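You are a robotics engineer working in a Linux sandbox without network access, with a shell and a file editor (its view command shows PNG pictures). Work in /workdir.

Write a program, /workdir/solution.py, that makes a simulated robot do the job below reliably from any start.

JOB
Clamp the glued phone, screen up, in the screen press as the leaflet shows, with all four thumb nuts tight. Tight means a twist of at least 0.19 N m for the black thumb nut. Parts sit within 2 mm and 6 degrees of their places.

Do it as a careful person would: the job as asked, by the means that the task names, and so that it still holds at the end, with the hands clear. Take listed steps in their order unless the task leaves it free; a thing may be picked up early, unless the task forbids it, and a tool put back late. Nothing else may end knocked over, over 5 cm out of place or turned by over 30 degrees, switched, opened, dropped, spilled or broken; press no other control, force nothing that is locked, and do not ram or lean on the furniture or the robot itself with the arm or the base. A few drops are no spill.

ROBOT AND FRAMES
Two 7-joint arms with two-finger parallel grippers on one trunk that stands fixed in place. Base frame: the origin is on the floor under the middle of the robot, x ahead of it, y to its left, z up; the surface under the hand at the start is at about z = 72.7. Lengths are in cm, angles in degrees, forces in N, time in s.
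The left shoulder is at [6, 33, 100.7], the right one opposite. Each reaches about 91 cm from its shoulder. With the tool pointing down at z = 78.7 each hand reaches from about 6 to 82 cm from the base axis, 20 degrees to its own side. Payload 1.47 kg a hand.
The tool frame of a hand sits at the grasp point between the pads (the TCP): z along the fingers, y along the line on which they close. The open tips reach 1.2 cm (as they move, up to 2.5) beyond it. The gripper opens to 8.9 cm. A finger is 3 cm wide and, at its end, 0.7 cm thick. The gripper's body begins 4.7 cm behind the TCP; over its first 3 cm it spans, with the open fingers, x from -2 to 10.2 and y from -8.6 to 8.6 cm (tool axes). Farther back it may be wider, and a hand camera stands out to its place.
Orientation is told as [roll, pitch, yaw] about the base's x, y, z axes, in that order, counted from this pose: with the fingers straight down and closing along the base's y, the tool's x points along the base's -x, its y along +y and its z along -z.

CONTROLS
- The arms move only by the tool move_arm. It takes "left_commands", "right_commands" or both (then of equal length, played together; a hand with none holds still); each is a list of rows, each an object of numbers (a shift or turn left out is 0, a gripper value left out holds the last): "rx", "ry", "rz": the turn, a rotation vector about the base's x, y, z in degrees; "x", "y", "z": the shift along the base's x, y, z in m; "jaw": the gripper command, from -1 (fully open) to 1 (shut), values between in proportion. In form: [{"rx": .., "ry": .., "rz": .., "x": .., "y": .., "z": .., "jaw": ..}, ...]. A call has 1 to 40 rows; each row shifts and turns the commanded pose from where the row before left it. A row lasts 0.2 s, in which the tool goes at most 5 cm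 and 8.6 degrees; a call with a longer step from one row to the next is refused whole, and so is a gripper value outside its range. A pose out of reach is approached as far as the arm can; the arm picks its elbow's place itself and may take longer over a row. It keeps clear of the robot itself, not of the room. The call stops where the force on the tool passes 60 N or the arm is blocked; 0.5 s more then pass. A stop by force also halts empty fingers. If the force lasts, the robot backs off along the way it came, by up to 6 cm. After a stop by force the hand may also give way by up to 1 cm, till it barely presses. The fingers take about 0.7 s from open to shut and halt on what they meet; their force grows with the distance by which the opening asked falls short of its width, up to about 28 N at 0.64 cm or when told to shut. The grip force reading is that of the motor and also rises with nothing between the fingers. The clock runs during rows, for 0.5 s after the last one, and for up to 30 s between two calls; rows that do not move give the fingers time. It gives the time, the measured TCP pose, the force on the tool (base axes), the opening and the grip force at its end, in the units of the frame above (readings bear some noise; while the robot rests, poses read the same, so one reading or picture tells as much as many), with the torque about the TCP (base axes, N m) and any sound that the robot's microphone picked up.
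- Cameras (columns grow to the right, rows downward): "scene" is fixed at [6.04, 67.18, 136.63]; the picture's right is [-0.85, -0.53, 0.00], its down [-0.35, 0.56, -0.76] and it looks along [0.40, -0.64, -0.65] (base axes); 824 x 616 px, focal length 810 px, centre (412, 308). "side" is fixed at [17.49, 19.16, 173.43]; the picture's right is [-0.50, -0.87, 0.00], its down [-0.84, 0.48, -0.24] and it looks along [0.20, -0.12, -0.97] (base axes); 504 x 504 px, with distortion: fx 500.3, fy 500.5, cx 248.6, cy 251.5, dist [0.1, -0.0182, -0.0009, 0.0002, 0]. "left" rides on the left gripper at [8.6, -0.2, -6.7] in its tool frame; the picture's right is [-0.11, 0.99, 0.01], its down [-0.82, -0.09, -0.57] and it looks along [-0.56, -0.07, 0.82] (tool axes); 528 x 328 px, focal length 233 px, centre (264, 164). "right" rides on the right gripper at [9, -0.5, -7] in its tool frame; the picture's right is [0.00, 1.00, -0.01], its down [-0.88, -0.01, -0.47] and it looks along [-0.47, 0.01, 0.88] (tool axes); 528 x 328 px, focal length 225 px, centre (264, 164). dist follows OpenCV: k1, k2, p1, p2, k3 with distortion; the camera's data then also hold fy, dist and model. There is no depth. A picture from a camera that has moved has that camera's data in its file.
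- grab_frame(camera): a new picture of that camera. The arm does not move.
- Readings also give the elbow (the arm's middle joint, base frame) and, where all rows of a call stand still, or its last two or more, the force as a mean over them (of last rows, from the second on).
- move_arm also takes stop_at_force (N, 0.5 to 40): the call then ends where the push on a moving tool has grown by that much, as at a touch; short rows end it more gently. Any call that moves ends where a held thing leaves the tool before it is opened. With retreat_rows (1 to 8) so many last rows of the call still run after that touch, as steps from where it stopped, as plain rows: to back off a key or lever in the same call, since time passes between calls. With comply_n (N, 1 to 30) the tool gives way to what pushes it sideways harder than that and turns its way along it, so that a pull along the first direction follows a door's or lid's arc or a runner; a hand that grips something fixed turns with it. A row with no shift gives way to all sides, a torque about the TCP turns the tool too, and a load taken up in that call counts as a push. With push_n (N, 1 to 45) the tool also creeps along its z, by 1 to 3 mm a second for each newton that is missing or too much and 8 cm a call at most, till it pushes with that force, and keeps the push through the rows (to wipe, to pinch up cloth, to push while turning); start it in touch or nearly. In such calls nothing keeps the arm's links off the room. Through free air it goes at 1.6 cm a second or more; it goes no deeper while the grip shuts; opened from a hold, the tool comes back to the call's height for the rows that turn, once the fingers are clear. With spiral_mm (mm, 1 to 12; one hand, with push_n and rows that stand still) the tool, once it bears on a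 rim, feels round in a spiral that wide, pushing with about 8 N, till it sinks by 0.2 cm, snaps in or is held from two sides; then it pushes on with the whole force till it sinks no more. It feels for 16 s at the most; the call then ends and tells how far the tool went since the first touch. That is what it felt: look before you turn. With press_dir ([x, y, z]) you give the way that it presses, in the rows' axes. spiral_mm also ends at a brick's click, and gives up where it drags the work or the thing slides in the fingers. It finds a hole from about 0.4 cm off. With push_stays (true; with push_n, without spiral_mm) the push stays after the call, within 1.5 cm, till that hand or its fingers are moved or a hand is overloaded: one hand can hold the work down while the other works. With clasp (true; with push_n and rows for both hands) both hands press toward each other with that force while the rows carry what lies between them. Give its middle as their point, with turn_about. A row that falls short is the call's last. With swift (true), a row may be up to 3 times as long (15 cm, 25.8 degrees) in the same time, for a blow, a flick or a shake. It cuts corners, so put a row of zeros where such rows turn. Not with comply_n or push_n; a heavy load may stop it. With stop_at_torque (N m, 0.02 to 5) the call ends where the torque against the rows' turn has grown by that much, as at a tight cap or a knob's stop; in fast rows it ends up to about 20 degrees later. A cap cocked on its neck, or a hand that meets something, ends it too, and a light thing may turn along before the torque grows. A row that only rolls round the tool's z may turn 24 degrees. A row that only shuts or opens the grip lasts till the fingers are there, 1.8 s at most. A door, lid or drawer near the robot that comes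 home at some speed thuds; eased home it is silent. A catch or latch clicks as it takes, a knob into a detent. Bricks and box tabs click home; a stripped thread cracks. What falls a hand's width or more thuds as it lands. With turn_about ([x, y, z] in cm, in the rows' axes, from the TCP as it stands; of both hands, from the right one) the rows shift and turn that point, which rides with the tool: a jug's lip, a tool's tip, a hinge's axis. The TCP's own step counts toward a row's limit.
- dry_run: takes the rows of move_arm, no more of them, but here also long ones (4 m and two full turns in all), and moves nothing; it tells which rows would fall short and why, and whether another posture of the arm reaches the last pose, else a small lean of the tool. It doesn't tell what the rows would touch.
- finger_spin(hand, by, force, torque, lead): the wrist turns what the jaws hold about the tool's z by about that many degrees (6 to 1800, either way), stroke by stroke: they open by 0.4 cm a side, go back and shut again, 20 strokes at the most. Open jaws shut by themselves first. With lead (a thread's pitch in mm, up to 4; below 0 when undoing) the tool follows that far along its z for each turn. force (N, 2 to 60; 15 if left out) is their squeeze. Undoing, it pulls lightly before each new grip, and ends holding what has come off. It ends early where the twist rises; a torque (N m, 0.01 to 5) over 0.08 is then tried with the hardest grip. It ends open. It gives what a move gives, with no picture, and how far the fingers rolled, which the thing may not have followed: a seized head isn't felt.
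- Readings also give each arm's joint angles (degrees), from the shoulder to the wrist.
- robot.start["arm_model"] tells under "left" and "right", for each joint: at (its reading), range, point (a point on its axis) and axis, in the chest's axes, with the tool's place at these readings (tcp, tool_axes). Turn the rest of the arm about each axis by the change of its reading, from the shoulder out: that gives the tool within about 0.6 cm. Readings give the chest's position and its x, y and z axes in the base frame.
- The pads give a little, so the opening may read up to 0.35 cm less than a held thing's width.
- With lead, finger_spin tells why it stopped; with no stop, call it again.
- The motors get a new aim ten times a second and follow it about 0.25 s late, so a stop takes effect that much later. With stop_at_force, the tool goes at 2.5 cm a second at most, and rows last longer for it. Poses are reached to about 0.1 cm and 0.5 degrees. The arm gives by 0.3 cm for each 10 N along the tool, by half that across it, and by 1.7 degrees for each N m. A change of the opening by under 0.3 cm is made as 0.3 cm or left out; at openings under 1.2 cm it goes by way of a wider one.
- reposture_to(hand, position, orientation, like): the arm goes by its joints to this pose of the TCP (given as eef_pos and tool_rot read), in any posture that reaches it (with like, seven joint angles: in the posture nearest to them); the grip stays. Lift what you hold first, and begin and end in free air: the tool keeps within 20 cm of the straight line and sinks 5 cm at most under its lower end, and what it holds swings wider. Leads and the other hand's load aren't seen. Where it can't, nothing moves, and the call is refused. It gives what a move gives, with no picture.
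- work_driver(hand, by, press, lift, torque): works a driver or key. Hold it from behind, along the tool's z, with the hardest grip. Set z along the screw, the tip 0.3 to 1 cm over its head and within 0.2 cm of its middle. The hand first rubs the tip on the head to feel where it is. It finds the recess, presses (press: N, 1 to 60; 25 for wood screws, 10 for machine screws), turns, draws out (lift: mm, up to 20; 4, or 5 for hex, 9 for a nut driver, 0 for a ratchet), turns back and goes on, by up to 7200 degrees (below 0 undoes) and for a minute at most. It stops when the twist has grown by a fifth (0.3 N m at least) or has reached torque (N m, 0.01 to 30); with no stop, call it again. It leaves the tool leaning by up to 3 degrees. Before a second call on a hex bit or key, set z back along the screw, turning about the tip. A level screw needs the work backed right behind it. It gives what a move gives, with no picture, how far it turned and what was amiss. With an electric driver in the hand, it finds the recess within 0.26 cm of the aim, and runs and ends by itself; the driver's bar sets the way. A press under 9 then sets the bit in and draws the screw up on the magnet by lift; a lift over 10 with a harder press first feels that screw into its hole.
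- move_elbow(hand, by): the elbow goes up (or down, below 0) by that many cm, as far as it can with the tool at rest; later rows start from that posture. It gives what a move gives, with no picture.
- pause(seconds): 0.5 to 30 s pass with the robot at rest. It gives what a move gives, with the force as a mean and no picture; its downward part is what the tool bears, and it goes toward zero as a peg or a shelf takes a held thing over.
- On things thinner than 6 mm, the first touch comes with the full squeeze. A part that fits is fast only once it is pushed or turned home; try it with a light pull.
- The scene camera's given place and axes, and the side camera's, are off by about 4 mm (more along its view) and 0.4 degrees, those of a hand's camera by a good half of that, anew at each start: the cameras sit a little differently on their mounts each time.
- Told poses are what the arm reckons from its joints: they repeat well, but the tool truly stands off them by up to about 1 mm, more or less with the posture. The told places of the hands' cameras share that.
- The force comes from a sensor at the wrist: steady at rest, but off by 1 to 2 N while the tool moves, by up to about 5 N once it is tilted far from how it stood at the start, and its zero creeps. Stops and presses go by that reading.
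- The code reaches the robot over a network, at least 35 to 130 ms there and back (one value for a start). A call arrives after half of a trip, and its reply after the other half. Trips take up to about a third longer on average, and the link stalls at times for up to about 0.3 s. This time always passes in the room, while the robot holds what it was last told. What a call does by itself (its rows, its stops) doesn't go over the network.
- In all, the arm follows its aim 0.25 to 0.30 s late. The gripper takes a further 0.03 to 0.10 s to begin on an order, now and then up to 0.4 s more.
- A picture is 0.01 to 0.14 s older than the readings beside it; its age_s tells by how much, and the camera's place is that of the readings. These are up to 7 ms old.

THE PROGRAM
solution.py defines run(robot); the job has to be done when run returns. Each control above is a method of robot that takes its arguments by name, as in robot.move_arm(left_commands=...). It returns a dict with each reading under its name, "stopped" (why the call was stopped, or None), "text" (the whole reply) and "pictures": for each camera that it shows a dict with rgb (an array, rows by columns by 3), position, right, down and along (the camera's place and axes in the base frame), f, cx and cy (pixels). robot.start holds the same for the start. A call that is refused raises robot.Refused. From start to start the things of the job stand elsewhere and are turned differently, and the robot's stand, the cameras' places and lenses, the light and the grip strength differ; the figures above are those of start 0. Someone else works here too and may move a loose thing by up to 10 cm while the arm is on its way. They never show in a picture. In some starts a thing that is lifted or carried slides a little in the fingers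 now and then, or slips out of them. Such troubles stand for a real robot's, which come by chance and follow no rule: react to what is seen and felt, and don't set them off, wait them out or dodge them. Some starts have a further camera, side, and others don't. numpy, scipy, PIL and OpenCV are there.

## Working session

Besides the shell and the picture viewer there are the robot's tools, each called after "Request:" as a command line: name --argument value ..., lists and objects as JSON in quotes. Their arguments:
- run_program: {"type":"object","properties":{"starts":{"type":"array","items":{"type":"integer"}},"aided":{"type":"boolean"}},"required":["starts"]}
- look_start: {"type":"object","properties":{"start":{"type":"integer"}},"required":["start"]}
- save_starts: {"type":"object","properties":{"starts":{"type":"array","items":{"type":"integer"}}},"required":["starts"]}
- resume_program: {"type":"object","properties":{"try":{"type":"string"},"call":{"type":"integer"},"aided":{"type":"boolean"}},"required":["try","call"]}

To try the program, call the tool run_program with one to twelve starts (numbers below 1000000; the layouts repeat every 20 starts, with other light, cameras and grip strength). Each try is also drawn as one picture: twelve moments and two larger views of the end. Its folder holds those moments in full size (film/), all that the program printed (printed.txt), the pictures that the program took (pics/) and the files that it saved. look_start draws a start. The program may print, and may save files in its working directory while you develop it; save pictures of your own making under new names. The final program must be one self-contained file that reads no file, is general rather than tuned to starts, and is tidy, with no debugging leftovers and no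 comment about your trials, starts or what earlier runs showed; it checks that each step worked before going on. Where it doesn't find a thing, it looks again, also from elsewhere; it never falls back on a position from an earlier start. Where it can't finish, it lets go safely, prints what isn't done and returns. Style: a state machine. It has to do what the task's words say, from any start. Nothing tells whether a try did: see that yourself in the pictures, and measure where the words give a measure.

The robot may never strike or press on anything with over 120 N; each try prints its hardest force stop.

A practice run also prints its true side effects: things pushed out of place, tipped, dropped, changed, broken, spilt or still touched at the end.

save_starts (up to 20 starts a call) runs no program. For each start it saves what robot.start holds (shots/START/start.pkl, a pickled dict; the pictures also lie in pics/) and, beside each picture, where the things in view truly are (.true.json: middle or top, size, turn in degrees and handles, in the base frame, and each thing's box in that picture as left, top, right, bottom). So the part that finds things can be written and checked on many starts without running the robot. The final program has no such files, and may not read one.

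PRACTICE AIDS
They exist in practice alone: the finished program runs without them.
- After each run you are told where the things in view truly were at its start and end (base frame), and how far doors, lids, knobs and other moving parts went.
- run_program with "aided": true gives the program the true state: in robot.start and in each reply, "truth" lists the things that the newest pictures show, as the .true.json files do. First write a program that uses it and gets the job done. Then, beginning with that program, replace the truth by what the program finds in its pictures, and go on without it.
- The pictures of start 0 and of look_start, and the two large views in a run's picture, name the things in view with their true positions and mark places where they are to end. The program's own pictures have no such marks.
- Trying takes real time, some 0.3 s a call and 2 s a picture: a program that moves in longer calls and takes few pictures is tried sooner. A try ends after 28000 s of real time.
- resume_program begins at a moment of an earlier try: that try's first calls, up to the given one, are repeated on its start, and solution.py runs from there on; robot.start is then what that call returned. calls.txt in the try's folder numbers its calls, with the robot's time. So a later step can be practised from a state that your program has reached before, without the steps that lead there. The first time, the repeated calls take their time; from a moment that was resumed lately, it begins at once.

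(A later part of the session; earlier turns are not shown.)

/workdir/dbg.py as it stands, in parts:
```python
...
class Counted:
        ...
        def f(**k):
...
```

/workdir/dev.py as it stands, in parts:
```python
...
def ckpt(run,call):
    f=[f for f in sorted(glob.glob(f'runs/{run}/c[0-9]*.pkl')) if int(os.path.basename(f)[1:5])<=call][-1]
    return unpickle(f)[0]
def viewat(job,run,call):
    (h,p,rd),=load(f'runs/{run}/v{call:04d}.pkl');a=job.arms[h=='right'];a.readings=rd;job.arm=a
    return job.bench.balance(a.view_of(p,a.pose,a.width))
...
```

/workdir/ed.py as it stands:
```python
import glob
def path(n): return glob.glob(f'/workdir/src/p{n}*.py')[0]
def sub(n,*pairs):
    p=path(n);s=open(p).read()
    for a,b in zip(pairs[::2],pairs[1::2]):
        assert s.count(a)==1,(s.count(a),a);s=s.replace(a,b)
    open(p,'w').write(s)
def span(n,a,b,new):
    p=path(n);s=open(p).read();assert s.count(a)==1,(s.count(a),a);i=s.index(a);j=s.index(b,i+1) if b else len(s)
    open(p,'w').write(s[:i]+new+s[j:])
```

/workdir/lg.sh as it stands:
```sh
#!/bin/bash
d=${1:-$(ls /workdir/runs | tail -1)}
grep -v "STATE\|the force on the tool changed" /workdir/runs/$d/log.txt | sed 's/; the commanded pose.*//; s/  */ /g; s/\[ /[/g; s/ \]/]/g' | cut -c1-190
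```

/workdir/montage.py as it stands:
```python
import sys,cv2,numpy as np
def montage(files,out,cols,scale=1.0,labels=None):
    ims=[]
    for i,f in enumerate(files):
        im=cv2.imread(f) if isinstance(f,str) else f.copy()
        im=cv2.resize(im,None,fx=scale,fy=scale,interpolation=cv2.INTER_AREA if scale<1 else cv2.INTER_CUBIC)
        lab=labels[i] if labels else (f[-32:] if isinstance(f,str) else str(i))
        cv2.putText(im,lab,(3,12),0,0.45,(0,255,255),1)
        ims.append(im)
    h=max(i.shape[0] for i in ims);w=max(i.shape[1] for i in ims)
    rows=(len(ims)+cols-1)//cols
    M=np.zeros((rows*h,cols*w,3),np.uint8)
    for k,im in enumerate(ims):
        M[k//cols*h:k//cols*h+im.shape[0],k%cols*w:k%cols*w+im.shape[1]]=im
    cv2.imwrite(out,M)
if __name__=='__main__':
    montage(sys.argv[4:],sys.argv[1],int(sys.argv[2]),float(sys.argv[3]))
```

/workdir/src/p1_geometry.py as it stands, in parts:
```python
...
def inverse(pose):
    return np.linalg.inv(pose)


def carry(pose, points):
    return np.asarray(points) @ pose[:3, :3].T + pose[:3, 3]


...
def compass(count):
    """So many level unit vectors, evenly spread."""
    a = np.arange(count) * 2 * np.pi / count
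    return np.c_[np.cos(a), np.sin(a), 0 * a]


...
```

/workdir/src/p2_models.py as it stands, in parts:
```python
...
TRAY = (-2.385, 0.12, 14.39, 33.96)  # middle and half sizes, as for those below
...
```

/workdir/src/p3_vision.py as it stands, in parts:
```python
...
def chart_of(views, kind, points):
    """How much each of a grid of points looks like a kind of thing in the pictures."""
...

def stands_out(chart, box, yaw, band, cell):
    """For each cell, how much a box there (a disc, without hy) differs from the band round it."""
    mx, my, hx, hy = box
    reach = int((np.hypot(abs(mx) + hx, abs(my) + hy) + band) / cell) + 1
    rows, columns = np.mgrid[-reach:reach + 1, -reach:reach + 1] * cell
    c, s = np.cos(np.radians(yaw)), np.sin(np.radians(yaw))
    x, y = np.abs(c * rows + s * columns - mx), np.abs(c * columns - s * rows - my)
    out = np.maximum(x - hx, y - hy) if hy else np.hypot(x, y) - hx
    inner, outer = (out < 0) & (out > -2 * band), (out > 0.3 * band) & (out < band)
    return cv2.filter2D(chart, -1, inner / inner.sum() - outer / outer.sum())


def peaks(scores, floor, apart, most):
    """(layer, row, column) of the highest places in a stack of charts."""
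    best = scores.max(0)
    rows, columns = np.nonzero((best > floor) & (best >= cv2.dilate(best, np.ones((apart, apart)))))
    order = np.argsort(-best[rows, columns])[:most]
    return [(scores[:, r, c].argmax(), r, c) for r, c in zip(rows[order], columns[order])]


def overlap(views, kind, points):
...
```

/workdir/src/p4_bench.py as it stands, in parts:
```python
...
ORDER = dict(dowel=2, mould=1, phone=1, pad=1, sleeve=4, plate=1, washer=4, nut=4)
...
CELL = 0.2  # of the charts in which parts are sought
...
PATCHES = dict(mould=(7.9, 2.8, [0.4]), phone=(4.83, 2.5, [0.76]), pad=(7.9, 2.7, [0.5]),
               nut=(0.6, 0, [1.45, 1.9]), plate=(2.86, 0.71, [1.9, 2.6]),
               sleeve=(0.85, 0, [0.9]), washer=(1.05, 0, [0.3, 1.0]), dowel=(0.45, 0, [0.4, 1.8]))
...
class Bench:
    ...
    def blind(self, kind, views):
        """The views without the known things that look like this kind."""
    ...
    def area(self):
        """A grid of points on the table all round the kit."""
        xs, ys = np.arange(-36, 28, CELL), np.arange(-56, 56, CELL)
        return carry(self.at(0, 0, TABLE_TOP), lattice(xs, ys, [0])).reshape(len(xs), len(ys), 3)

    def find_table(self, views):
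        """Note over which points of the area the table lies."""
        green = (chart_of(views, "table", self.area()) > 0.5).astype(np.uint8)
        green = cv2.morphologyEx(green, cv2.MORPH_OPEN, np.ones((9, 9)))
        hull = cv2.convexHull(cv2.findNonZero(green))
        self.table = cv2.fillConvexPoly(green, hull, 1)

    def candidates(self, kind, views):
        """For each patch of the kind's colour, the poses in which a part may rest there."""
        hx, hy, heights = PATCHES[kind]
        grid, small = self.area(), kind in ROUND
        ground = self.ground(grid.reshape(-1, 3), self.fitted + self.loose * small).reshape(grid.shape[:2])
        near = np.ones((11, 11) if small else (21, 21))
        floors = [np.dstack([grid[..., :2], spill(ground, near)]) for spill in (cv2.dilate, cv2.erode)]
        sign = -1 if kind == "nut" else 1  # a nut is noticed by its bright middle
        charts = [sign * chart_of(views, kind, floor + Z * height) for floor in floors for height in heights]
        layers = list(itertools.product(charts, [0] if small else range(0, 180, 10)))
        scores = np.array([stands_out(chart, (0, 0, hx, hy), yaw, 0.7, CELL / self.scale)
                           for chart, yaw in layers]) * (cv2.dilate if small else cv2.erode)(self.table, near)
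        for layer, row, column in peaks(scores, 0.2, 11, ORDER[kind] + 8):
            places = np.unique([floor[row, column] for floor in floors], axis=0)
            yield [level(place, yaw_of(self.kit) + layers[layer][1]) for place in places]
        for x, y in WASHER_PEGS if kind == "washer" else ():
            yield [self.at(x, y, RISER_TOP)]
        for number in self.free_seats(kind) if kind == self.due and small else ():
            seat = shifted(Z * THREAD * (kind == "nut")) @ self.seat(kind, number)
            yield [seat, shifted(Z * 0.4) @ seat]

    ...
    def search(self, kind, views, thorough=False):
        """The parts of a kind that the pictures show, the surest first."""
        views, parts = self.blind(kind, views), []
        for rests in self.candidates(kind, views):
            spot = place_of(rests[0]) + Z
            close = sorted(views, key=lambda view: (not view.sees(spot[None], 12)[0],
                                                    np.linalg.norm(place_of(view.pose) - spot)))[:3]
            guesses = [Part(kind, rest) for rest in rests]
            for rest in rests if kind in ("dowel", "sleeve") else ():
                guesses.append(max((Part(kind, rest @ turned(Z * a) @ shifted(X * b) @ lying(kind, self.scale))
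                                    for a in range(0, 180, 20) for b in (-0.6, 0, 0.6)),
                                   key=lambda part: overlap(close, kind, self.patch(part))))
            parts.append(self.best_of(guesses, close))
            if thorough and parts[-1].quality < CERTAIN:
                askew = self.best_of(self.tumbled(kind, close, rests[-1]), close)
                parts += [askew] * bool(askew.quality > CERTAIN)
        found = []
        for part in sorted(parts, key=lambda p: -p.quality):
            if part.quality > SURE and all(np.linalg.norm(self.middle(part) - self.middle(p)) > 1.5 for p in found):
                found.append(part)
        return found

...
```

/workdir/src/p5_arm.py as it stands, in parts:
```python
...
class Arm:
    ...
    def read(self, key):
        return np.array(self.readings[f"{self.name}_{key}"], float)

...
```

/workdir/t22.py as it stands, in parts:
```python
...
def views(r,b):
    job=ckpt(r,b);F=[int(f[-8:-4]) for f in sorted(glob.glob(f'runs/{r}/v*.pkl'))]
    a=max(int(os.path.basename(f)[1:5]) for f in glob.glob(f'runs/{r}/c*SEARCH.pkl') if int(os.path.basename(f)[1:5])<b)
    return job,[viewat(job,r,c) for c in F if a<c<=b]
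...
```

View /workdir/tmp/m.png

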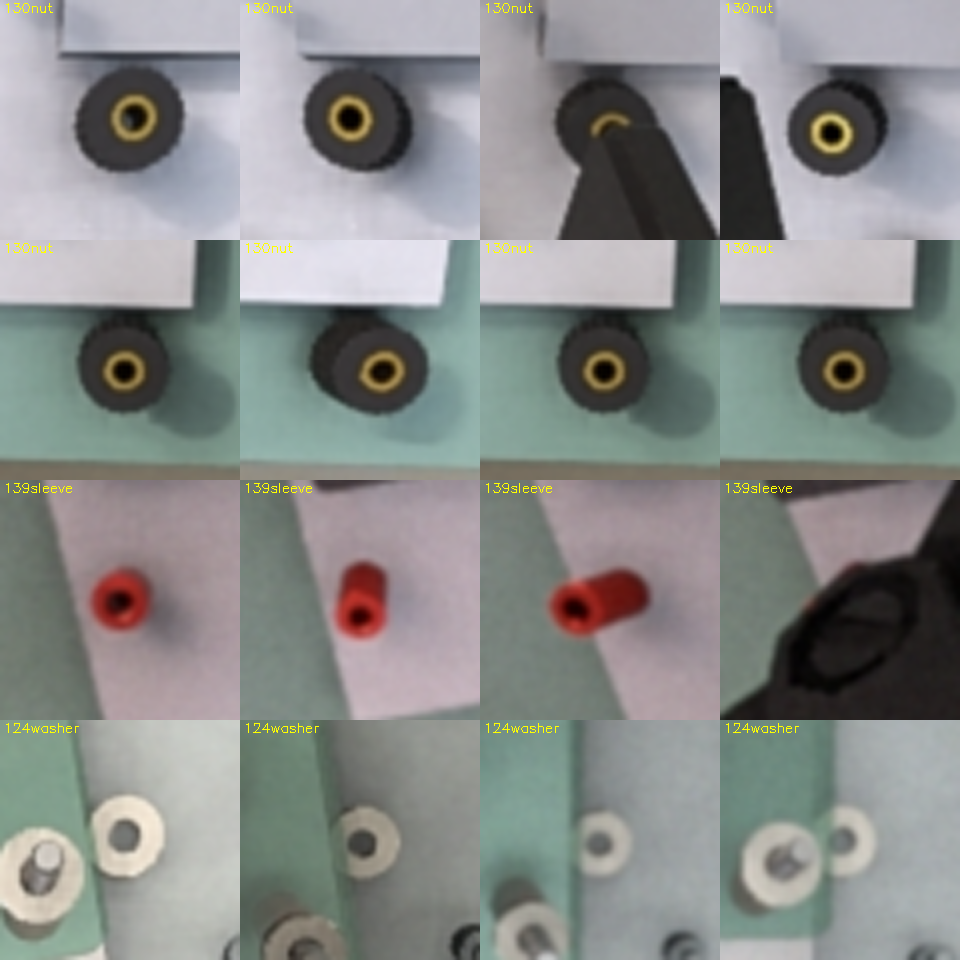

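```bash
cd /workdir && cat > t43.py <<'E'
from t22 import *
CASES=[('041_start130',67,'nut',[61.07,-24.61,73.85]),('041_start130',67,'nut',[46.23,-42.03,73.1]),('041_start139',67,'sleeve',[53.6,19.05,73.63]),('041_start124',421,'washer',[63.5,-7.6,73.2]),('041_start138',65,'nut',[25.53,-37.64,74.66])]
ims=[];L=[]
import dev
for r,b,k,c in CASES:
    job,V=views(r,b);B=job.bench;c=np.array(c)
    B.loose=[p for p in B.loose if list(PATCHES).index(p.kind)<list(PATCHES).index(k)]
    keep={}
    op=dev.peaks
    def pk(scores,*a): keep['s']=scores; return op(scores,*a)
    dev.peaks=pk
    list(B.candidates(k,B.blind(k,V))); dev.peaks=op
    g=B.area(); d=np.linalg.norm(g[...,:2]-c[:2],axis=2); best=keep['s'].max(0)
    P=op(keep['s'],0.05,11,400)
    rank=[i for i,(l,rr,cc) in enumerate(P) if d[rr,cc]<0.9]
    print(r,k,'score',best[d<0.7].max(),'rank',rank,'table',B.table[d<0.3].mean(),np.array([best[rr,cc] for l,rr,cc in P[:30]]))
    im=np.dstack([np.clip(best*300,0,255)]*2+[np.clip(best*300,0,255)*0+B.table*80]).astype(np.uint8).copy()
    rr,cc=np.unravel_index(d.argmin(),d.shape); cv2.circle(im,(int(cc),int(rr)),10,(0,255,255),1)
    ims.append(im[::-1,::-1].copy());L.append(r[9:]+k)
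montage(ims,'tmp/m.png',2,1.0,L)
E
python t43.py
```

```text
041_start130 nut score 0.38168666 rank [16] table 1.0 [0.6  0.59 0.56 0.56 0.54 0.5  0.48 0.47 0.46 0.44 0.43 0.41 0.41 0.38 0.38 0.38 0.38 0.38 0.37 0.37 0.36 0.36 0.36 0.35 0.35 0.35 0.34 0.34 0.34 0.34]
041_start130 nut score 0.30706725 rank [] table 1.0 [0.6  0.59 0.56 0.56 0.54 0.5  0.48 0.47 0.46 0.44 0.43 0.41 0.41 0.38 0.38 0.38 0.38 0.38 0.37 0.37 0.36 0.36 0.36 0.35 0.35 0.35 0.34 0.34 0.34 0.34]
041_start139 sleeve score 0.0 rank [] table 0.0 [1.22 1.19 1.13]
041_start124 washer score 0.638739 rank [12] table 1.0 [1.26 0.97 0.95 0.87 0.78 0.71 0.7  0.7  0.69 0.67 0.66 0.65 0.64 0.64 0.62 0.61 0.6  0.6  0.6  0.6  0.59 0.59 0.59 0.58 0.57 0.56 0.53 0.53 0.51 0.5 ]
041_start138 nut score 0.06850891 rank [] table 1.0 [0.87 0.68 0.65 0.65 0.63 0.61 0.6  0.6  0.6  0.58 0.58 0.55 0.55 0.53 0.52 0.52 0.51 0.42 0.41 0.38 0.38 0.38 0.38 0.37 0.36 0.36 0.35 0.34 0.33 0.33]
```

View /workdir/tmp/m.png

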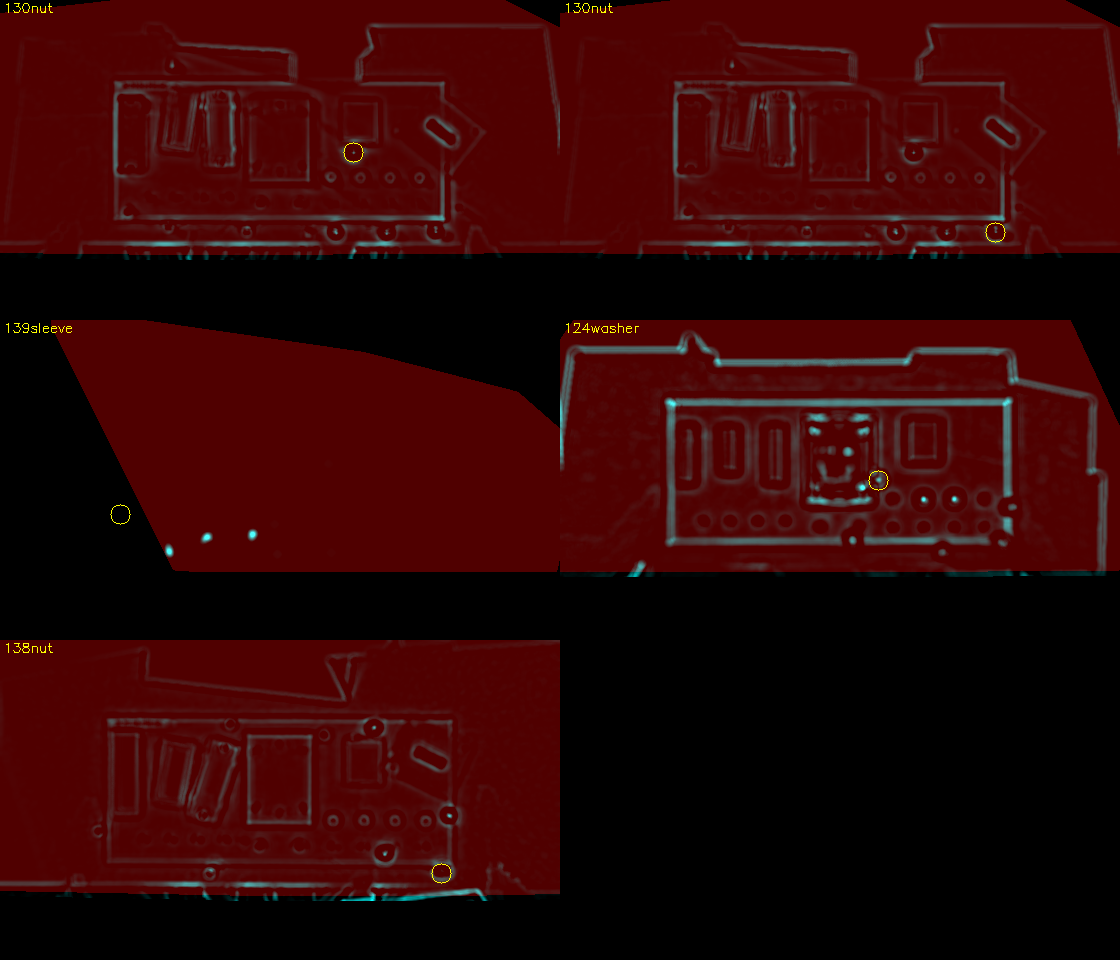

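```bash
cd /workdir && cat > t44.py <<'E'
from t22 import *
r='041_start139'
job=ckpt(r,24);B=job.bench
F=[int(f[-8:-4]) for f in sorted(glob.glob(f'runs/{r}/v*.pkl'))]
V=[viewat(job,r,c) for c in F if c<=24]; job2,V2=views(r,67)
print([v.grey for v in V+V2])
ims=[cv2.cvtColor(np.clip(chart_of(W,'table',B.area())*128,0,255).astype(np.uint8),cv2.COLOR_GRAY2BGR)[::-1,::-1].copy() for W in (V,V2)]
ims+=[cv2.resize(v.image[...,::-1].astype(np.uint8),(560,320)) for v in (V[0],V[3])]
montage(ims,'tmp/m.png',2,1.0,['']*4)
E
python t44.py
```

```text
[array([169.99, 156.92, 162.65], dtype=float32), array([140.68, 133.05, 141.24], dtype=float32), array([162.78, 153.24, 164.01], dtype=float32), array([165.19, 153.13, 162.79], dtype=float32), array([118.77, 126.14, 123.89], dtype=float32), array([130.31, 138.48, 136.44], dtype=float32), array([129.79, 137.33, 133.73], dtype=float32), array([137.15, 145.77, 143.33], dtype=float32), array([119.34, 126.35, 125.27], dtype=float32), array([109.64, 114.81, 113.39], dtype=float32), array([104.06, 110.92, 108.68], dtype=float32), array([106.64, 113.02, 109.98], dtype=float32), array([135.88, 127.5 , 134.98], dtype=float32), array([164.05, 152.13, 160.12], dtype=float32), array([146.56, 134.77, 143.73], dtype=float32), array([135.56, 128.82, 137.94], dtype=float32)]
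```

View /workdir/tmp/m.png

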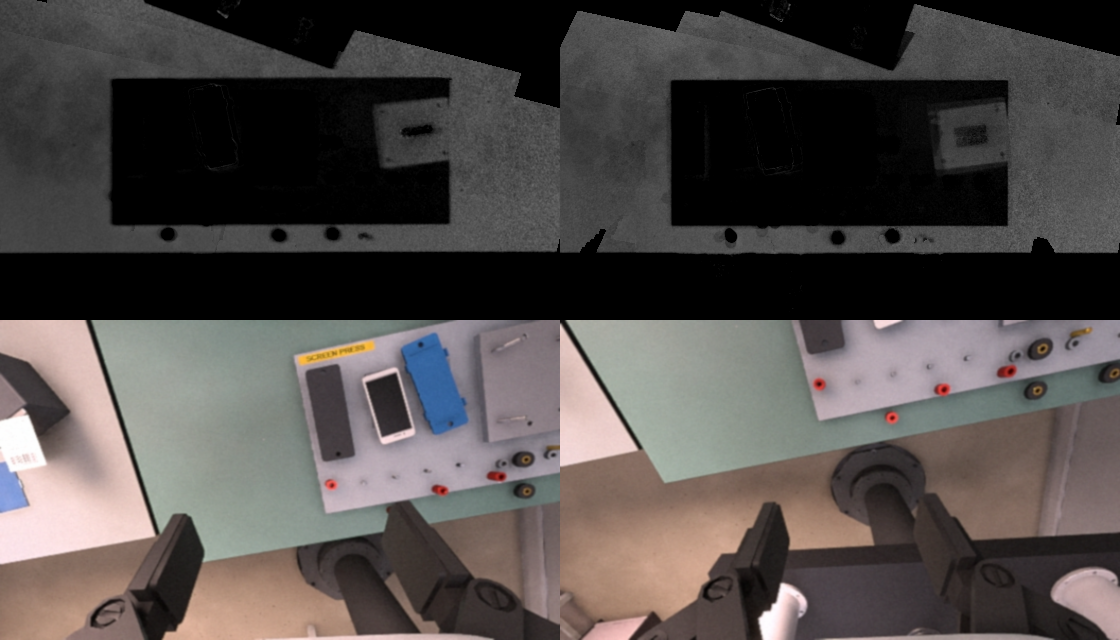

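```bash
cd /workdir && cat t27.py; cat > e44.py <<'E'
from ed import *
span(3,'def stands_out(chart, box, yaw, band, cell):','def peaks(','''def stands_out(chart, box, yaw, band, cell):
    """For each cell, how much a box there (a disc, without hy) differs from the band round it."""
    mx, my, hx, hy = box
    reach = int((np.hypot(abs(mx) + hx, abs(my) + hy) + band) / cell) + 1
    rows, columns = np.mgrid[-reach:reach + 1, -reach:reach + 1] * cell
    c, s = np.cos(np.radians(yaw)), np.sin(np.radians(yaw))
    x, y = c * rows + s * columns - mx, c * columns - s * rows - my
    out = np.maximum(np.abs(x) - hx, np.abs(y) - hy) if hy else np.hypot(x, y) - hx
    inner, outer = (out < 0) & (out > -2 * band), (out > 0.3 * band) & (out < band)

    def mean(cells):
        return cv2.filter2D(chart, -1, cells / cells.sum())

    if hy:
        return mean(inner) - mean(outer)
    sectors = [mean(outer & (x * a + y * b > 0.9 * np.hypot(x, y))) for a, b, _ in compass(8)]
    return mean(inner) - np.sort(sectors, axis=0)[5:7].mean(0)  # an edge doesn't pass for a disc


''')
span(4,'''        green = (chart_of(views, "table", self.area()) > 0.5)''','        hull = cv2.convexHull(cv2.findNonZero','''        grid, (x, y, hx, hy) = self.area(), self.scale * np.array(TRAY)
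        beyond = (np.abs(carry(inverse(self.kit), grid)[..., :2] - [x, y]) - [hx, hy]).max(2)
        green = chart_of(views, "table", grid)
        green = (green > 0.5 * np.median(green[np.abs(beyond - 1.5) < 0.7])).astype(np.uint8)
        green = cv2.morphologyEx(green, cv2.MORPH_OPEN, np.ones((9, 9))) | (beyond < 2)
''')
span(4,'''        sign = -1 if kind == "nut" else 1''','            places = np.unique(','''        charts = [chart_of(views, kind, floor + Z * height) for floor in floors for height in heights]
        layers = list(itertools.product(charts, [0] if small else range(0, 180, 10), [hx]))
        if kind == "nut":  # on a dark ground it is noticed by its bright middle
            layers += [(-chart, 0, 0.6) for chart in charts]
        scores = np.array([stands_out(chart, (0, 0, half, hy), yaw, 0.7, CELL / self.scale)
                           for chart, yaw, half in layers])
        scores *= (cv2.dilate if small else cv2.erode)(self.table, near)
        for layer, row, column in peaks(scores, 0.15, 11, ORDER[kind] + (20 if thorough else 10)):
''')
sub(4,'nut=(0.6, 0, [1.45, 1.9])','nut=(1.4, 0, [0.9, 1.5])','def candidates(self, kind, views):','def candidates(self, kind, views, thorough=False):','for rests in self.candidates(kind, views):','for rests in self.candidates(kind, views, thorough):')
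E
python e44.py && sed -i "s/    keep={}/    B.find_table(V); keep={}/" t43.py && python t43.py
```

```text
# search regression: lowest wanted quality and best surplus quality by kind
from t22 import *
import dev,multiprocessing as mp
def one(a):
    r,b=a;job,V=views(r,b);B=job.bench;B.set_scale(B.scale);out={}
    dev.SURE=0.1
    def lg(n,kind=None,*items):
        if n=='stock':
            w=len(B.free_seats(kind));q=[float(i.split('q')[-1]) for i in items]+[0]*9;it=list(items)+['']*9
            out[kind]=(q[w-1],q[w],it[w-1],it[w]);B.loose=[p for p in B.loose if p.quality>.45]
    dev.log=lg;t=time.time();B.take_stock(V)
    return r,b,out,time.time()-t
if __name__=='__main__':
    J=[]
    for d in sorted(sum((glob.glob(f'runs/{n}_*') for n in sys.argv[1:]),[])):
        C=[int(l[1:].split(']')[0]) for l in open(d+'/log.txt') if '] again' in l];J+=[(d[5:],c) for c in sorted(set(C))[:4]]
    cv2.setNumThreads(1)
    R=mp.Pool(2).map(one,J,1)
    for k in PATCHES:
        q=np.array([o[k][:2] for _,_,o,_ in R if k in o]);print(k,len(q),'true',np.sort(q[:,0])[:6],np.median(q[:,0]),'false',np.sort(q[:,1])[-5:])
    for r,b,o,t in R:
        for k,(a,s,i,j) in o.items():
            if a<.55 or s>.5: print(r,b,k,i,'|',j)
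    print(len(R),np.mean([x[3] for x in R]))
041_start130 nut score 0.7384049 rank [0] table 1.0 [0.74 0.7  0.61 0.54 0.54 0.52 0.41 0.34 0.33 0.31 0.29 0.27 0.27 0.25 0.25 0.25 0.22 0.22 0.21 0.21 0.21 0.21 0.21 0.21 0.21 0.2  0.2  0.19 0.19 0.18]
041_start130 nut score 0.52480006 rank [5] table 1.0 [0.74 0.7  0.61 0.54 0.54 0.52 0.41 0.34 0.33 0.31 0.29 0.27 0.27 0.25 0.25 0.25 0.22 0.22 0.21 0.21 0.21 0.21 0.21 0.21 0.21 0.2  0.2  0.19 0.19 0.18]
041_start139 sleeve score 1.1484804 rank [1] table 1.0 [1.16 1.15 1.13 1.03]
041_start124 washer score 0.28760812 rank [26] table 1.0 [1.16 0.88 0.81 0.66 0.57 0.56 0.54 0.52 0.51 0.51 0.48 0.47 0.46 0.46 0.44 0.43 0.42 0.42 0.35 0.35 0.35 0.33 0.32 0.32 0.3  0.29 0.29 0.27 0.27 0.23]
041_start138 nut score 1.1003861 rank [0] table 1.0 [1.1  0.71 0.68 0.61 0.51 0.45 0.4  0.37 0.3  0.29 0.27 0.24 0.24 0.23 0.23 0.21 0.2  0.2  0.19 0.19 0.19 0.18 0.17 0.17 0.16 0.15 0.15 0.15 0.14 0.14]
```

View /workdir/tmp/m.png

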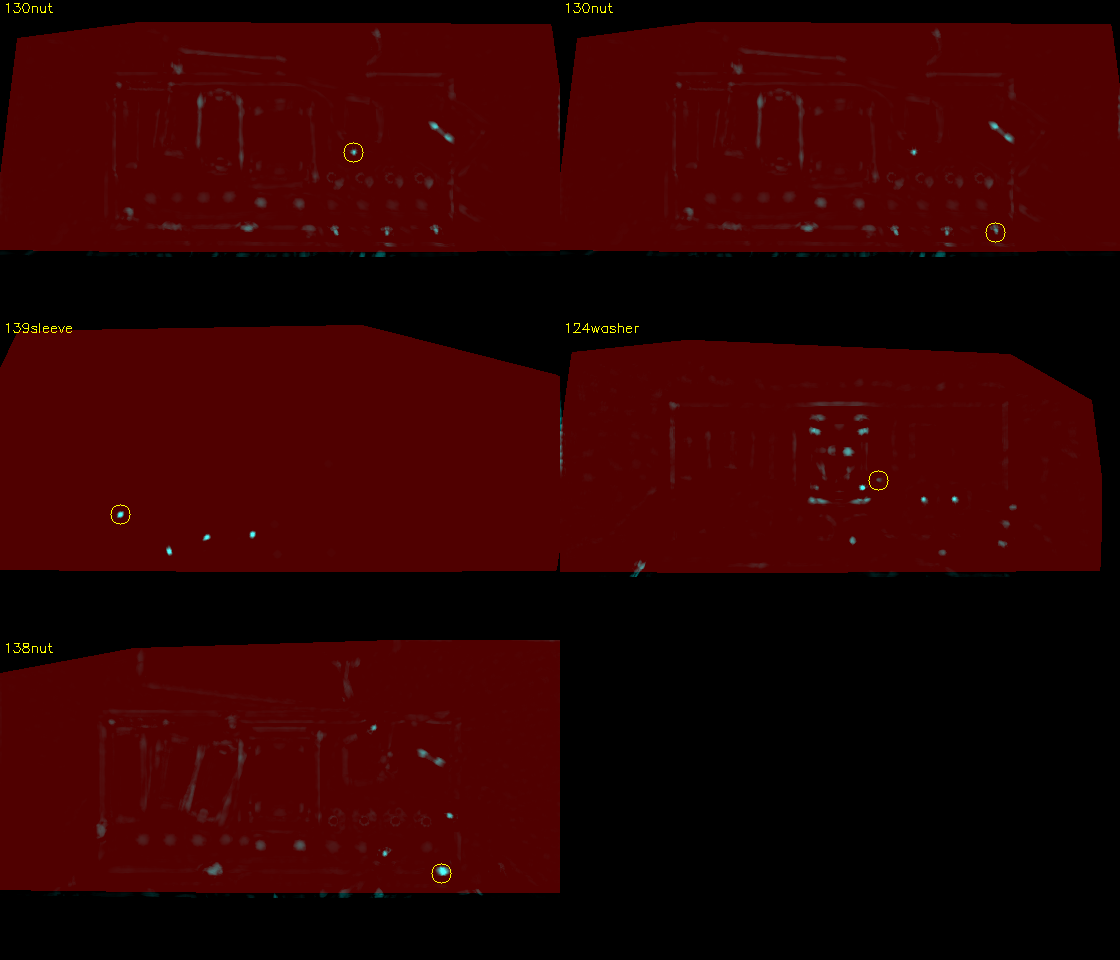

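```bash
cd /workdir && for lo in -0.5 -0.2 0.0; do python - <<E
import re
p='/workdir/src/p4_bench.py';s=open(p).read()
s=re.sub(r'charts = \[chart_of\(views, kind, floor \+ Z \* height\)[^ ]* for','charts = [chart_of(views, kind, floor + Z * height).clip($lo) for',s);open(p,'w').write(s)
E
python t43.py | cut -c1-200 | grep -v sleeve; done
```

```text
041_start130 nut score 0.7384049 rank [0] table 1.0 [0.74 0.7  0.61 0.54 0.54 0.52 0.41 0.34 0.33 0.31 0.29 0.27 0.27 0.25 0.25 0.25 0.22 0.22 0.21 0.21 0.21 0.21 0.21 0.21 0.21 0.2  0.2  0.19 0.19 0.
041_start130 nut score 0.52480006 rank [5] table 1.0 [0.74 0.7  0.61 0.54 0.54 0.52 0.41 0.34 0.33 0.31 0.29 0.27 0.27 0.25 0.25 0.25 0.22 0.22 0.21 0.21 0.21 0.21 0.21 0.21 0.21 0.2  0.2  0.19 0.19 0
041_start124 washer score 0.39795113 rank [3] table 1.0 [0.89 0.82 0.58 0.4  0.37 0.36 0.27 0.26 0.23 0.22 0.21 0.18 0.18 0.18 0.18 0.16 0.16 0.15 0.15 0.13 0.13 0.13 0.13 0.13 0.13 0.13 0.13 0.13 0.1
041_start138 nut score 1.1003861 rank [0] table 1.0 [1.1  0.71 0.68 0.61 0.51 0.45 0.4  0.37 0.3  0.29 0.27 0.24 0.24 0.23 0.23 0.21 0.2  0.2  0.19 0.19 0.19 0.18 0.17 0.17 0.16 0.15 0.15 0.15 0.14 0.
041_start130 nut score 0.7384049 rank [0] table 1.0 [0.74 0.7  0.61 0.54 0.54 0.52 0.41 0.34 0.33 0.31 0.29 0.27 0.27 0.25 0.25 0.25 0.22 0.22 0.21 0.21 0.21 0.21 0.21 0.2  0.2  0.19 0.19 0.19 0.18 0.
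041_start130 nut score 0.52480006 rank [5] table 1.0 [0.74 0.7  0.61 0.54 0.54 0.52 0.41 0.34 0.33 0.31 0.29 0.27 0.27 0.25 0.25 0.25 0.22 0.22 0.21 0.21 0.21 0.21 0.21 0.2  0.2  0.19 0.19 0.19 0.18 0
041_start124 washer score 0.36116546 rank [2] table 1.0 [0.83 0.82 0.36 0.35 0.24 0.21 0.21 0.16 0.15 0.09 0.08 0.08 0.08 0.08 0.08 0.08 0.08 0.08 0.08 0.08 0.08 0.08 0.08 0.08 0.08 0.08 0.08 0.08 0.0
041_start138 nut score 1.1003861 rank [0] table 1.0 [1.1  0.71 0.68 0.61 0.51 0.45 0.4  0.37 0.3  0.29 0.27 0.24 0.24 0.23 0.21 0.2  0.2  0.19 0.19 0.19 0.18 0.17 0.17 0.16 0.15 0.15 0.15 0.14 0.14 0.
041_start130 nut score 0.7384049 rank [0] table 1.0 [0.74 0.7  0.61 0.54 0.54 0.52 0.41 0.33 0.33 0.31 0.27 0.27 0.26 0.25 0.25 0.25 0.22 0.21 0.21 0.21 0.21 0.21 0.2  0.2  0.19 0.18 0.18 0.18 0.17 0.
041_start130 nut score 0.52480006 rank [5] table 1.0 [0.74 0.7  0.61 0.54 0.54 0.52 0.41 0.33 0.33 0.31 0.27 0.27 0.26 0.25 0.25 0.25 0.22 0.21 0.21 0.21 0.21 0.21 0.2  0.2  0.19 0.18 0.18 0.18 0.17 0
041_start124 washer score 0.24709378 rank [2] table 1.0 [0.72 0.67 0.25 0.23 0.21 0.1  0.1  0.1  0.08]
041_start138 nut score 1.1003861 rank [0] table 1.0 [1.1  0.71 0.68 0.61 0.51 0.45 0.4  0.36 0.29 0.27 0.27 0.24 0.23 0.21 0.2  0.19 0.19 0.19 0.19 0.18 0.18 0.17 0.15 0.15 0.15 0.15 0.14 0.14 0.13 0.
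```

```bash
cd /workdir && ./lg.sh 041_start121 | awk '/MOVE phone/,/MOVE sleeve/' | grep -v "stock [^p]\|stock plate\|tuck" ; ./lg.sh 041_start139 | awk '/MOVE pad/,/MOVE sleeve/' | grep -v "stock [^p]\|stock plate\|tuck";  ./lg.sh 041_start130 | grep "stock pad\|MOVE pad"
```

```text
[185] MOVE phone left 14.722 relays 1 [71.74 17.11 75.6] yaw/lean [171. 0. 355. 0.] seat None
[187] seen [-0.07 -0.03 0.] 0.0 [1. 0.74] [-0. 0. 0.] 0.994
[189] seen [-0.04 0.02 0.] 0.0 [0.93 0.81] [0. 0.01 0.] 0.767
[191] down [0.07 -0. 0.02] False
[192] grip 0.049 22.7 [-0.1 -0.2 0.]
[194] stop: stopped in row 9 (left hand): the held thing left the tool
[194] short [71.72 14.77 86.38] [71.72 7.08 86.28] [-0.17 -0.34 -135.64] [0. 53.4 28.9 59.3 -23.7 72.7 -23.3]
[194] SETBACK stopped in row 9 (left hand): the held thing left the tool
[214] again [0.05 -0.07 0.] 0.084 0.845 0
[214] stock phone [71.5 14.78 75.6] t0 q0.84
[214] stock pad [73.14 24.95 75.5] t0 q0.82
[217] MOVE phone left 12.71 relays 1 [71.5 14.78 75.6] yaw/lean [317. 0. 175. 0.] seat None
[219] seen [-0.34 0.08 0.] 0.0 [0.96 0.9] [0. -0. 0.] 0.929
[221] seen [0.04 -0.02 0.] 0.0 [0.97 0.9] [-0.01 0.01 0.] 0.965
[223] down [0.01 -0.06 -0.02] False
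[224] grip 0.049 23.1 [0.1 -0.1 0.]
[228] held [0.01 -0.05 -0.02] [0.15 -1.17 0.44] 0.744 [-0.09 0.1 0.41] [0.03 -0.1 0.1] 0.943
[228] SLID 4.044
[229] short [73.21 15.81 85.34] [73.49 16.27 85.88] [-0.47 -0.46 0.56] [9.1 55. 10.8 53.7 -9.7 72.3 13.2]
[229] SETBACK the hand fell short 
[233] put down [0.04 0.02 -0.01]
[253] again [0.01 -0.05 0.] 0.083 0.816 0
[253] stock phone [71.3 14.83 75.6] t0 q0.79
[253] stock pad [73.13 24.85 75.69] t6 q0.81
[256] MOVE phone left 12.626 relays 1 [71.3 14.83 75.6] yaw/lean [317. 0. 175. 0.] seat None
[258] seen [-0.3 0.13 0.] 0.0 [0.97 0.89] [0. -0. 0.] 0.944
[260] seen [0.04 -0.03 0.] 0.0 [0.97 0.9] [-0.01 0.01 0.] 0.974
[262] down [0.01 -0.06 -0.] False
[263] grip 0.089 22.5 [-0.3 0. 0.6]
[264] stop: stopped in row 6 (left hand): the held thing left the tool
[264] SETBACK the phone did not come up 
[285] again [0.05 -0.09 0.] 0.087 0.828 0
[285] stock phone [71.3 14.83 75.6] t0 q0.95
[285] stock pad [73.09 24.77 75.71] t7 q0.82
[288] MOVE phone left 12.553 relays 1 [71.3 14.83 75.6] yaw/lean [316. 0. 175. 0.] seat None
[290] seen [-0.32 0.11 0.] 0.0 [0.97 0.89] [0. -0. 0.] 0.934
[292] seen [0.04 -0.02 0.] 0.0 [0.96 0.9] [-0.01 0.01 0.] 0.973
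[294] down [-0.04 0.07 -0.04] False
[295] grip 0.089 22.7 [-0.5 0.1 0.4]
[299] held [0.08 -0. 0.04] [0.05 0.2 -0.23] 0.927 [0.12 -0. -0.] [0.05 0.22 -0.22] 0.927
[302] held [-0. -0.02 -0.02] [0.12 -0.03 0.13] 0.944 [0.02 -0.02 -0.05] [0.11 -0.03 0.14] 0.947
[304] put down [0.04 -0.03 -0.]
[307] MOVE phone left 1.521 relays 0 [73.44 16.17 75.6] yaw/lean [175. 20. 175. 20.] seat 0
[309] seen [0.07 -0.08 0.] 0.0 [1. 0.59] [0. 0. 0.] 0.835
[311] seen [-0.01 0.02 0.] 0.0 [1. 0.65] [-0.02 0.01 0.] 0.98
[313] down [0.08 0.03 0.04] False
[314] grip 0.049 22.2 [0.1 -0.1 1.1]
[317] held [0.01 -0.02 -0.01] [-0.08 -0.34 0.17] 0.947 [0.02 -0.02 -0.01] [-0.07 -0.4 0.18] 0.948
[317] press [0.05 0.04 0.] [-0.02 0.03 0.09] 0.95 482
[320] held [0.01 -0.01 -0.01] [0.33 0.02 0.37] 0.921 [0.04 -0.01 -0.05] [0.44 0.12 0.43] 0.921
[320] press [-0.04 -0. 0.] [-0.05 -0.02 -0.03] 0.899 719
[327] entry [0.06 0.02 0.03] [0.14 0. -0.2] depth 0.296 [-0.6 0.5 3.2] 616.5
[332] press [0.04 0.01 0.] [-0.02 -0.02 -0.04] 0.922 928
[332] check phone [0.01 0. 0.] [0.07 1.16 0.11] 0.968 622.7
[333] MOVE pad left 3.015 relays 0 [73.09 24.77 75.71] yaw/lean [175. 20. 175. 20.] seat 0
[335] seen [0.03 0.16 -0.21] 0.0 [0.95 0.91] [0. -0. 0.] 0.868
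[337] seen [-0.03 0.02 0.] 0.0 [0.94 0.92] [-0.02 0.01 0.] 0.85
[339] down [-0.13 -0.05 -0.01] False
[340] grip -0.638 0.1 [-0.2 0.1 -0.6]
[343] pad end [-0.25 0.02 0.81] [-0. 11.06 -0.01] 0.857
[343] press [-0.03 -0.03 0.] [-0.03 0.01 0.05] 0.964 102
[346] pad end [-0.4 0. 0.85] [0. 10.29 -0.06] 0.472
[346] SETBACK the pad is not seen in the fingers 
[349] pad end [-0.27 -0.01 0.8] [-0. 12.11 -0.08] 0.946
[349] press [0.01 -0.02 0.] [-0.02 -0. -0.09] 0.973 103
[352] pad end [-0.4 -0.01 0.86] [0. 9.25 -0.01] 0.462
[352] SETBACK the pad is not seen in the fingers 
[356] put down [-0.03 -0.03 -0.46]
[376] again [-0.03 -0.07 0.] 0.097 0.806 0
[376] stock pad [73.22 24.8 75.69] t6 q0.80
[379] MOVE pad left 3.021 relays 0 [73.22 24.8 75.69] yaw/lean [176. 20. 175. 20.] seat 0
[381] seen [0. 0.1 -0.19] 0.0 [0.94 0.91] [0. -0. 0.] 0.856
[383] seen [-0.01 -0. 0.] 0.0 [0.91 0.92] [0.02 -0.01 0.] 0.818
[385] down [-0.07 0.05 -0.01] False
[386] grip -0.638 0.2 [0. -0.4 -0.4]
[389] pad end [-0.17 0.05 0.49] [0. 14.06 -0.01] 0.941
[389] press [0.02 0.02 0.] [-0.02 -0.05 0.13] 0.944 185
[392] pad end [-0.2 0.03 0.46] [-0. 15.57 0.08] 0.955
[392] press [-0.02 -0.01 0.] [-0.02 -0.03 -0.03] 0.949 495
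[406] entry [0.07 -0.03 0.08] [0.11 0.19 -0.06] depth 0.491 [-2. 1.1 3.6] 768.7
[414] touch right [0.06 0.04 0.01] -160.0 20.0
[418] touch right [0. 0.05 0.09] -160.0 0.0
[421] press [-0. -0.07 0.] [0.02 -0.06 0.05] 0.939 888
[421] check pad [0.15 -0.03 0.] [-0.01 0.28 -0.21] 0.837 806.9
[424] MOVE sleeve left 2.964 relays 0 [56.57 29.19 75.37] yaw/lean [175. 0. 85. 0.] seat 3
[216] MOVE pad left 9.227 relays 0 [65.86 18.64 73.76] yaw/lean [188. 45. 188. 45.] seat 0
[218] seen [0.07 0.03 0.] 0.0 [0.97 0.96] [-0. -0. 0.] 0.938
[220] seen [-0. -0. 0.] 0.0 [0.96 0.96] [-0.04 -0.01 0.] 0.9
[222] down [-0.01 0. -0.06] False
[223] grip -0.549 0.0 [1.1 0.6 -0.2]
[227] pad end [-0.55 -0.01 1.47] [0. -3.2 -0.] 0.4
[227] SETBACK the pad is not seen in the fingers 
[230] pad end [-0.62 0.01 1.36] [-0. 5.08 0.01] 0.395
[230] SETBACK the pad is not seen in the fingers 
[234] put down [-0.04 -0.03 -0.56]
[254] again [-0.02 0.07 0.] 0.017 0.829 0
[254] stock pad [66.13 18.59 73.76] t0 q0.92
[257] MOVE pad left 6.927 relays 0 [66.13 18.59 73.76] yaw/lean [191. 30. 188. 30.] seat 0
[259] seen [0.05 0.07 0.] 0.0 [0.98 0.96] [-0. 0. 0.] 0.945
[261] seen [-0.01 -0. 0.] 0.0 [0.98 0.96] [-0.01 -0. 0.] 0.933
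[263] down [-0.01 -0.08 0.02] False
[264] grip -0.609 0.2 [0.9 0.8 -0.3]
[268] pad end [-0.23 -0.03 0.7] [-0. 14.42 0.09] 0.979
[268] press [0.07 0.16 0.] [0.01 -0.03 -0.05] 0.905 160
[271] pad end [-0.22 -0.01 0.76] [0. 14.66 0.12] 0.933
[271] press [0.01 -0.02 0.] [-0.02 -0.03 0.19] 0.947 358
[284] entry [0.03 -0.08 0.09] [-0.04 0.3 -0.01] depth 0.471 [-0.7 1.4 3.8] 541.0
[292] touch right [0.06 -0.04 0.08] -160.0 20.0
[296] touch right [-0.07 0.07 0.1] -160.0 0.0
[299] press [-0.12 -0.12 0.] [-0.04 -0.17 -0.16] 0.926 976
[299] check pad [0.13 0.01 0.] [-1.13 0.08 0.] 0.86 579.4
[300] MOVE sleeve right 3.341 relays 0 [51.68 1.23 73.63] yaw/lean [218. 0. 278. 0.] seat 3
[67] stock pad [78.13 -18.17 72.95] t2 q0.56 [62. 20.13 74.18] t0 q0.55
[210] stock pad [62.02 20.14 74.18] t0 q0.84
[213] MOVE pad left 2.832 relays 0 [62.02 20.14 74.18] yaw/lean [184. 10. 184. 10.] seat 0
```

```bash
cd /workdir && ls && wc -l src/*.py && cat build.sh && cat ed.py && cat sm.sh lg.sh
```

```text
__pycache__
ba.py
build.sh
crops.py
dbg.py
dev.py
e40.py
e41.py
e42.py
e43.py
e44.py
ed.py
fing.py
fingfit.py
last.py
lg.sh
meas.py
montage.py
ortho.py
perr.py
pics
runs
rv.py
shots
sm.sh
solution.py
src
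src_bak1
src_bak2
src_bak3
src_bak4
src_bak5
start0
t1.py
t10.py
t11.py
t12.py
t13.py
t14.py
t15.py
t16.py
t17.py
t18.py
t19.py
t2.py
t20.py
t21.py
t22.py
t23.py
t24.py
t25.py
t26.py
t27.py
t28.py
t29.py
t3.py
t30.py
t31.py
t32.py
t33.py
t34.py
t35.py
t36.py
t37.py
t38.py
t39.py
t4.py
t40.py
t41.py
t42.py
t43.py
t44.py
t5.py
t6.py
t7.py
t8.py
t9.py
tmp
x1.py
x2.py
x3.py
x4.py
x5.py
x6.py
x7.py
x8.py
x_near.py
x_pad.py
x_stop.py
x_tmp.py
x_wash.py
xlib.py
   105 src/p1_geometry.py
   261 src/p2_models.py
   277 src/p3_vision.py
   314 src/p4_bench.py
   189 src/p5_arm.py
   249 src/p6_plan.py
   676 src/p7_job.py
  2071 total
#!/bin/bash
# [R=checkpoint] build.sh [extra.py] : debug build
cd /workdir
cat src/p1*.py dbg.py src/p[2-9]*.py $1 > solution.py
if [ -n "$R" ]; then sed -i "s#^RESUME = None#RESUME = '/workdir/$(ls $R | tail -1)'#" solution.py; fi
python -m py_compile solution.py
import glob
def path(n): return glob.glob(f'/workdir/src/p{n}*.py')[0]
def sub(n,*pairs):
    p=path(n);s=open(p).read()
    for a,b in zip(pairs[::2],pairs[1::2]):
        assert s.count(a)==1,(s.count(a),a);s=s.replace(a,b)
    open(p,'w').write(s)
def span(n,a,b,new):
    p=path(n);s=open(p).read();assert s.count(a)==1,(s.count(a),a);i=s.index(a);j=s.index(b,i+1) if b else len(s)
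    open(p,'w').write(s[:i]+new+s[j:])
#!/bin/bash
# summary of the last (or given) batch
n=${1:-$(ls /workdir/runs | tail -1 | cut -c1-3)}
for d in /workdir/runs/${n}_*; do echo "== $(basename $d) $(grep STATE $d/log.txt | sed -n '1p;$p' | tr '\n' ' ')"; grep "SETBACK\|SLID\|dry" $d/log.txt | cut -c1-150; done
#!/bin/bash
d=${1:-$(ls /workdir/runs | tail -1)}
grep -v "STATE\|the force on the tool changed" /workdir/runs/$d/log.txt | sed 's/; the commanded pose.*//; s/  */ /g; s/\[ /[/g; s/ \]/]/g' | cut -c1-190
```

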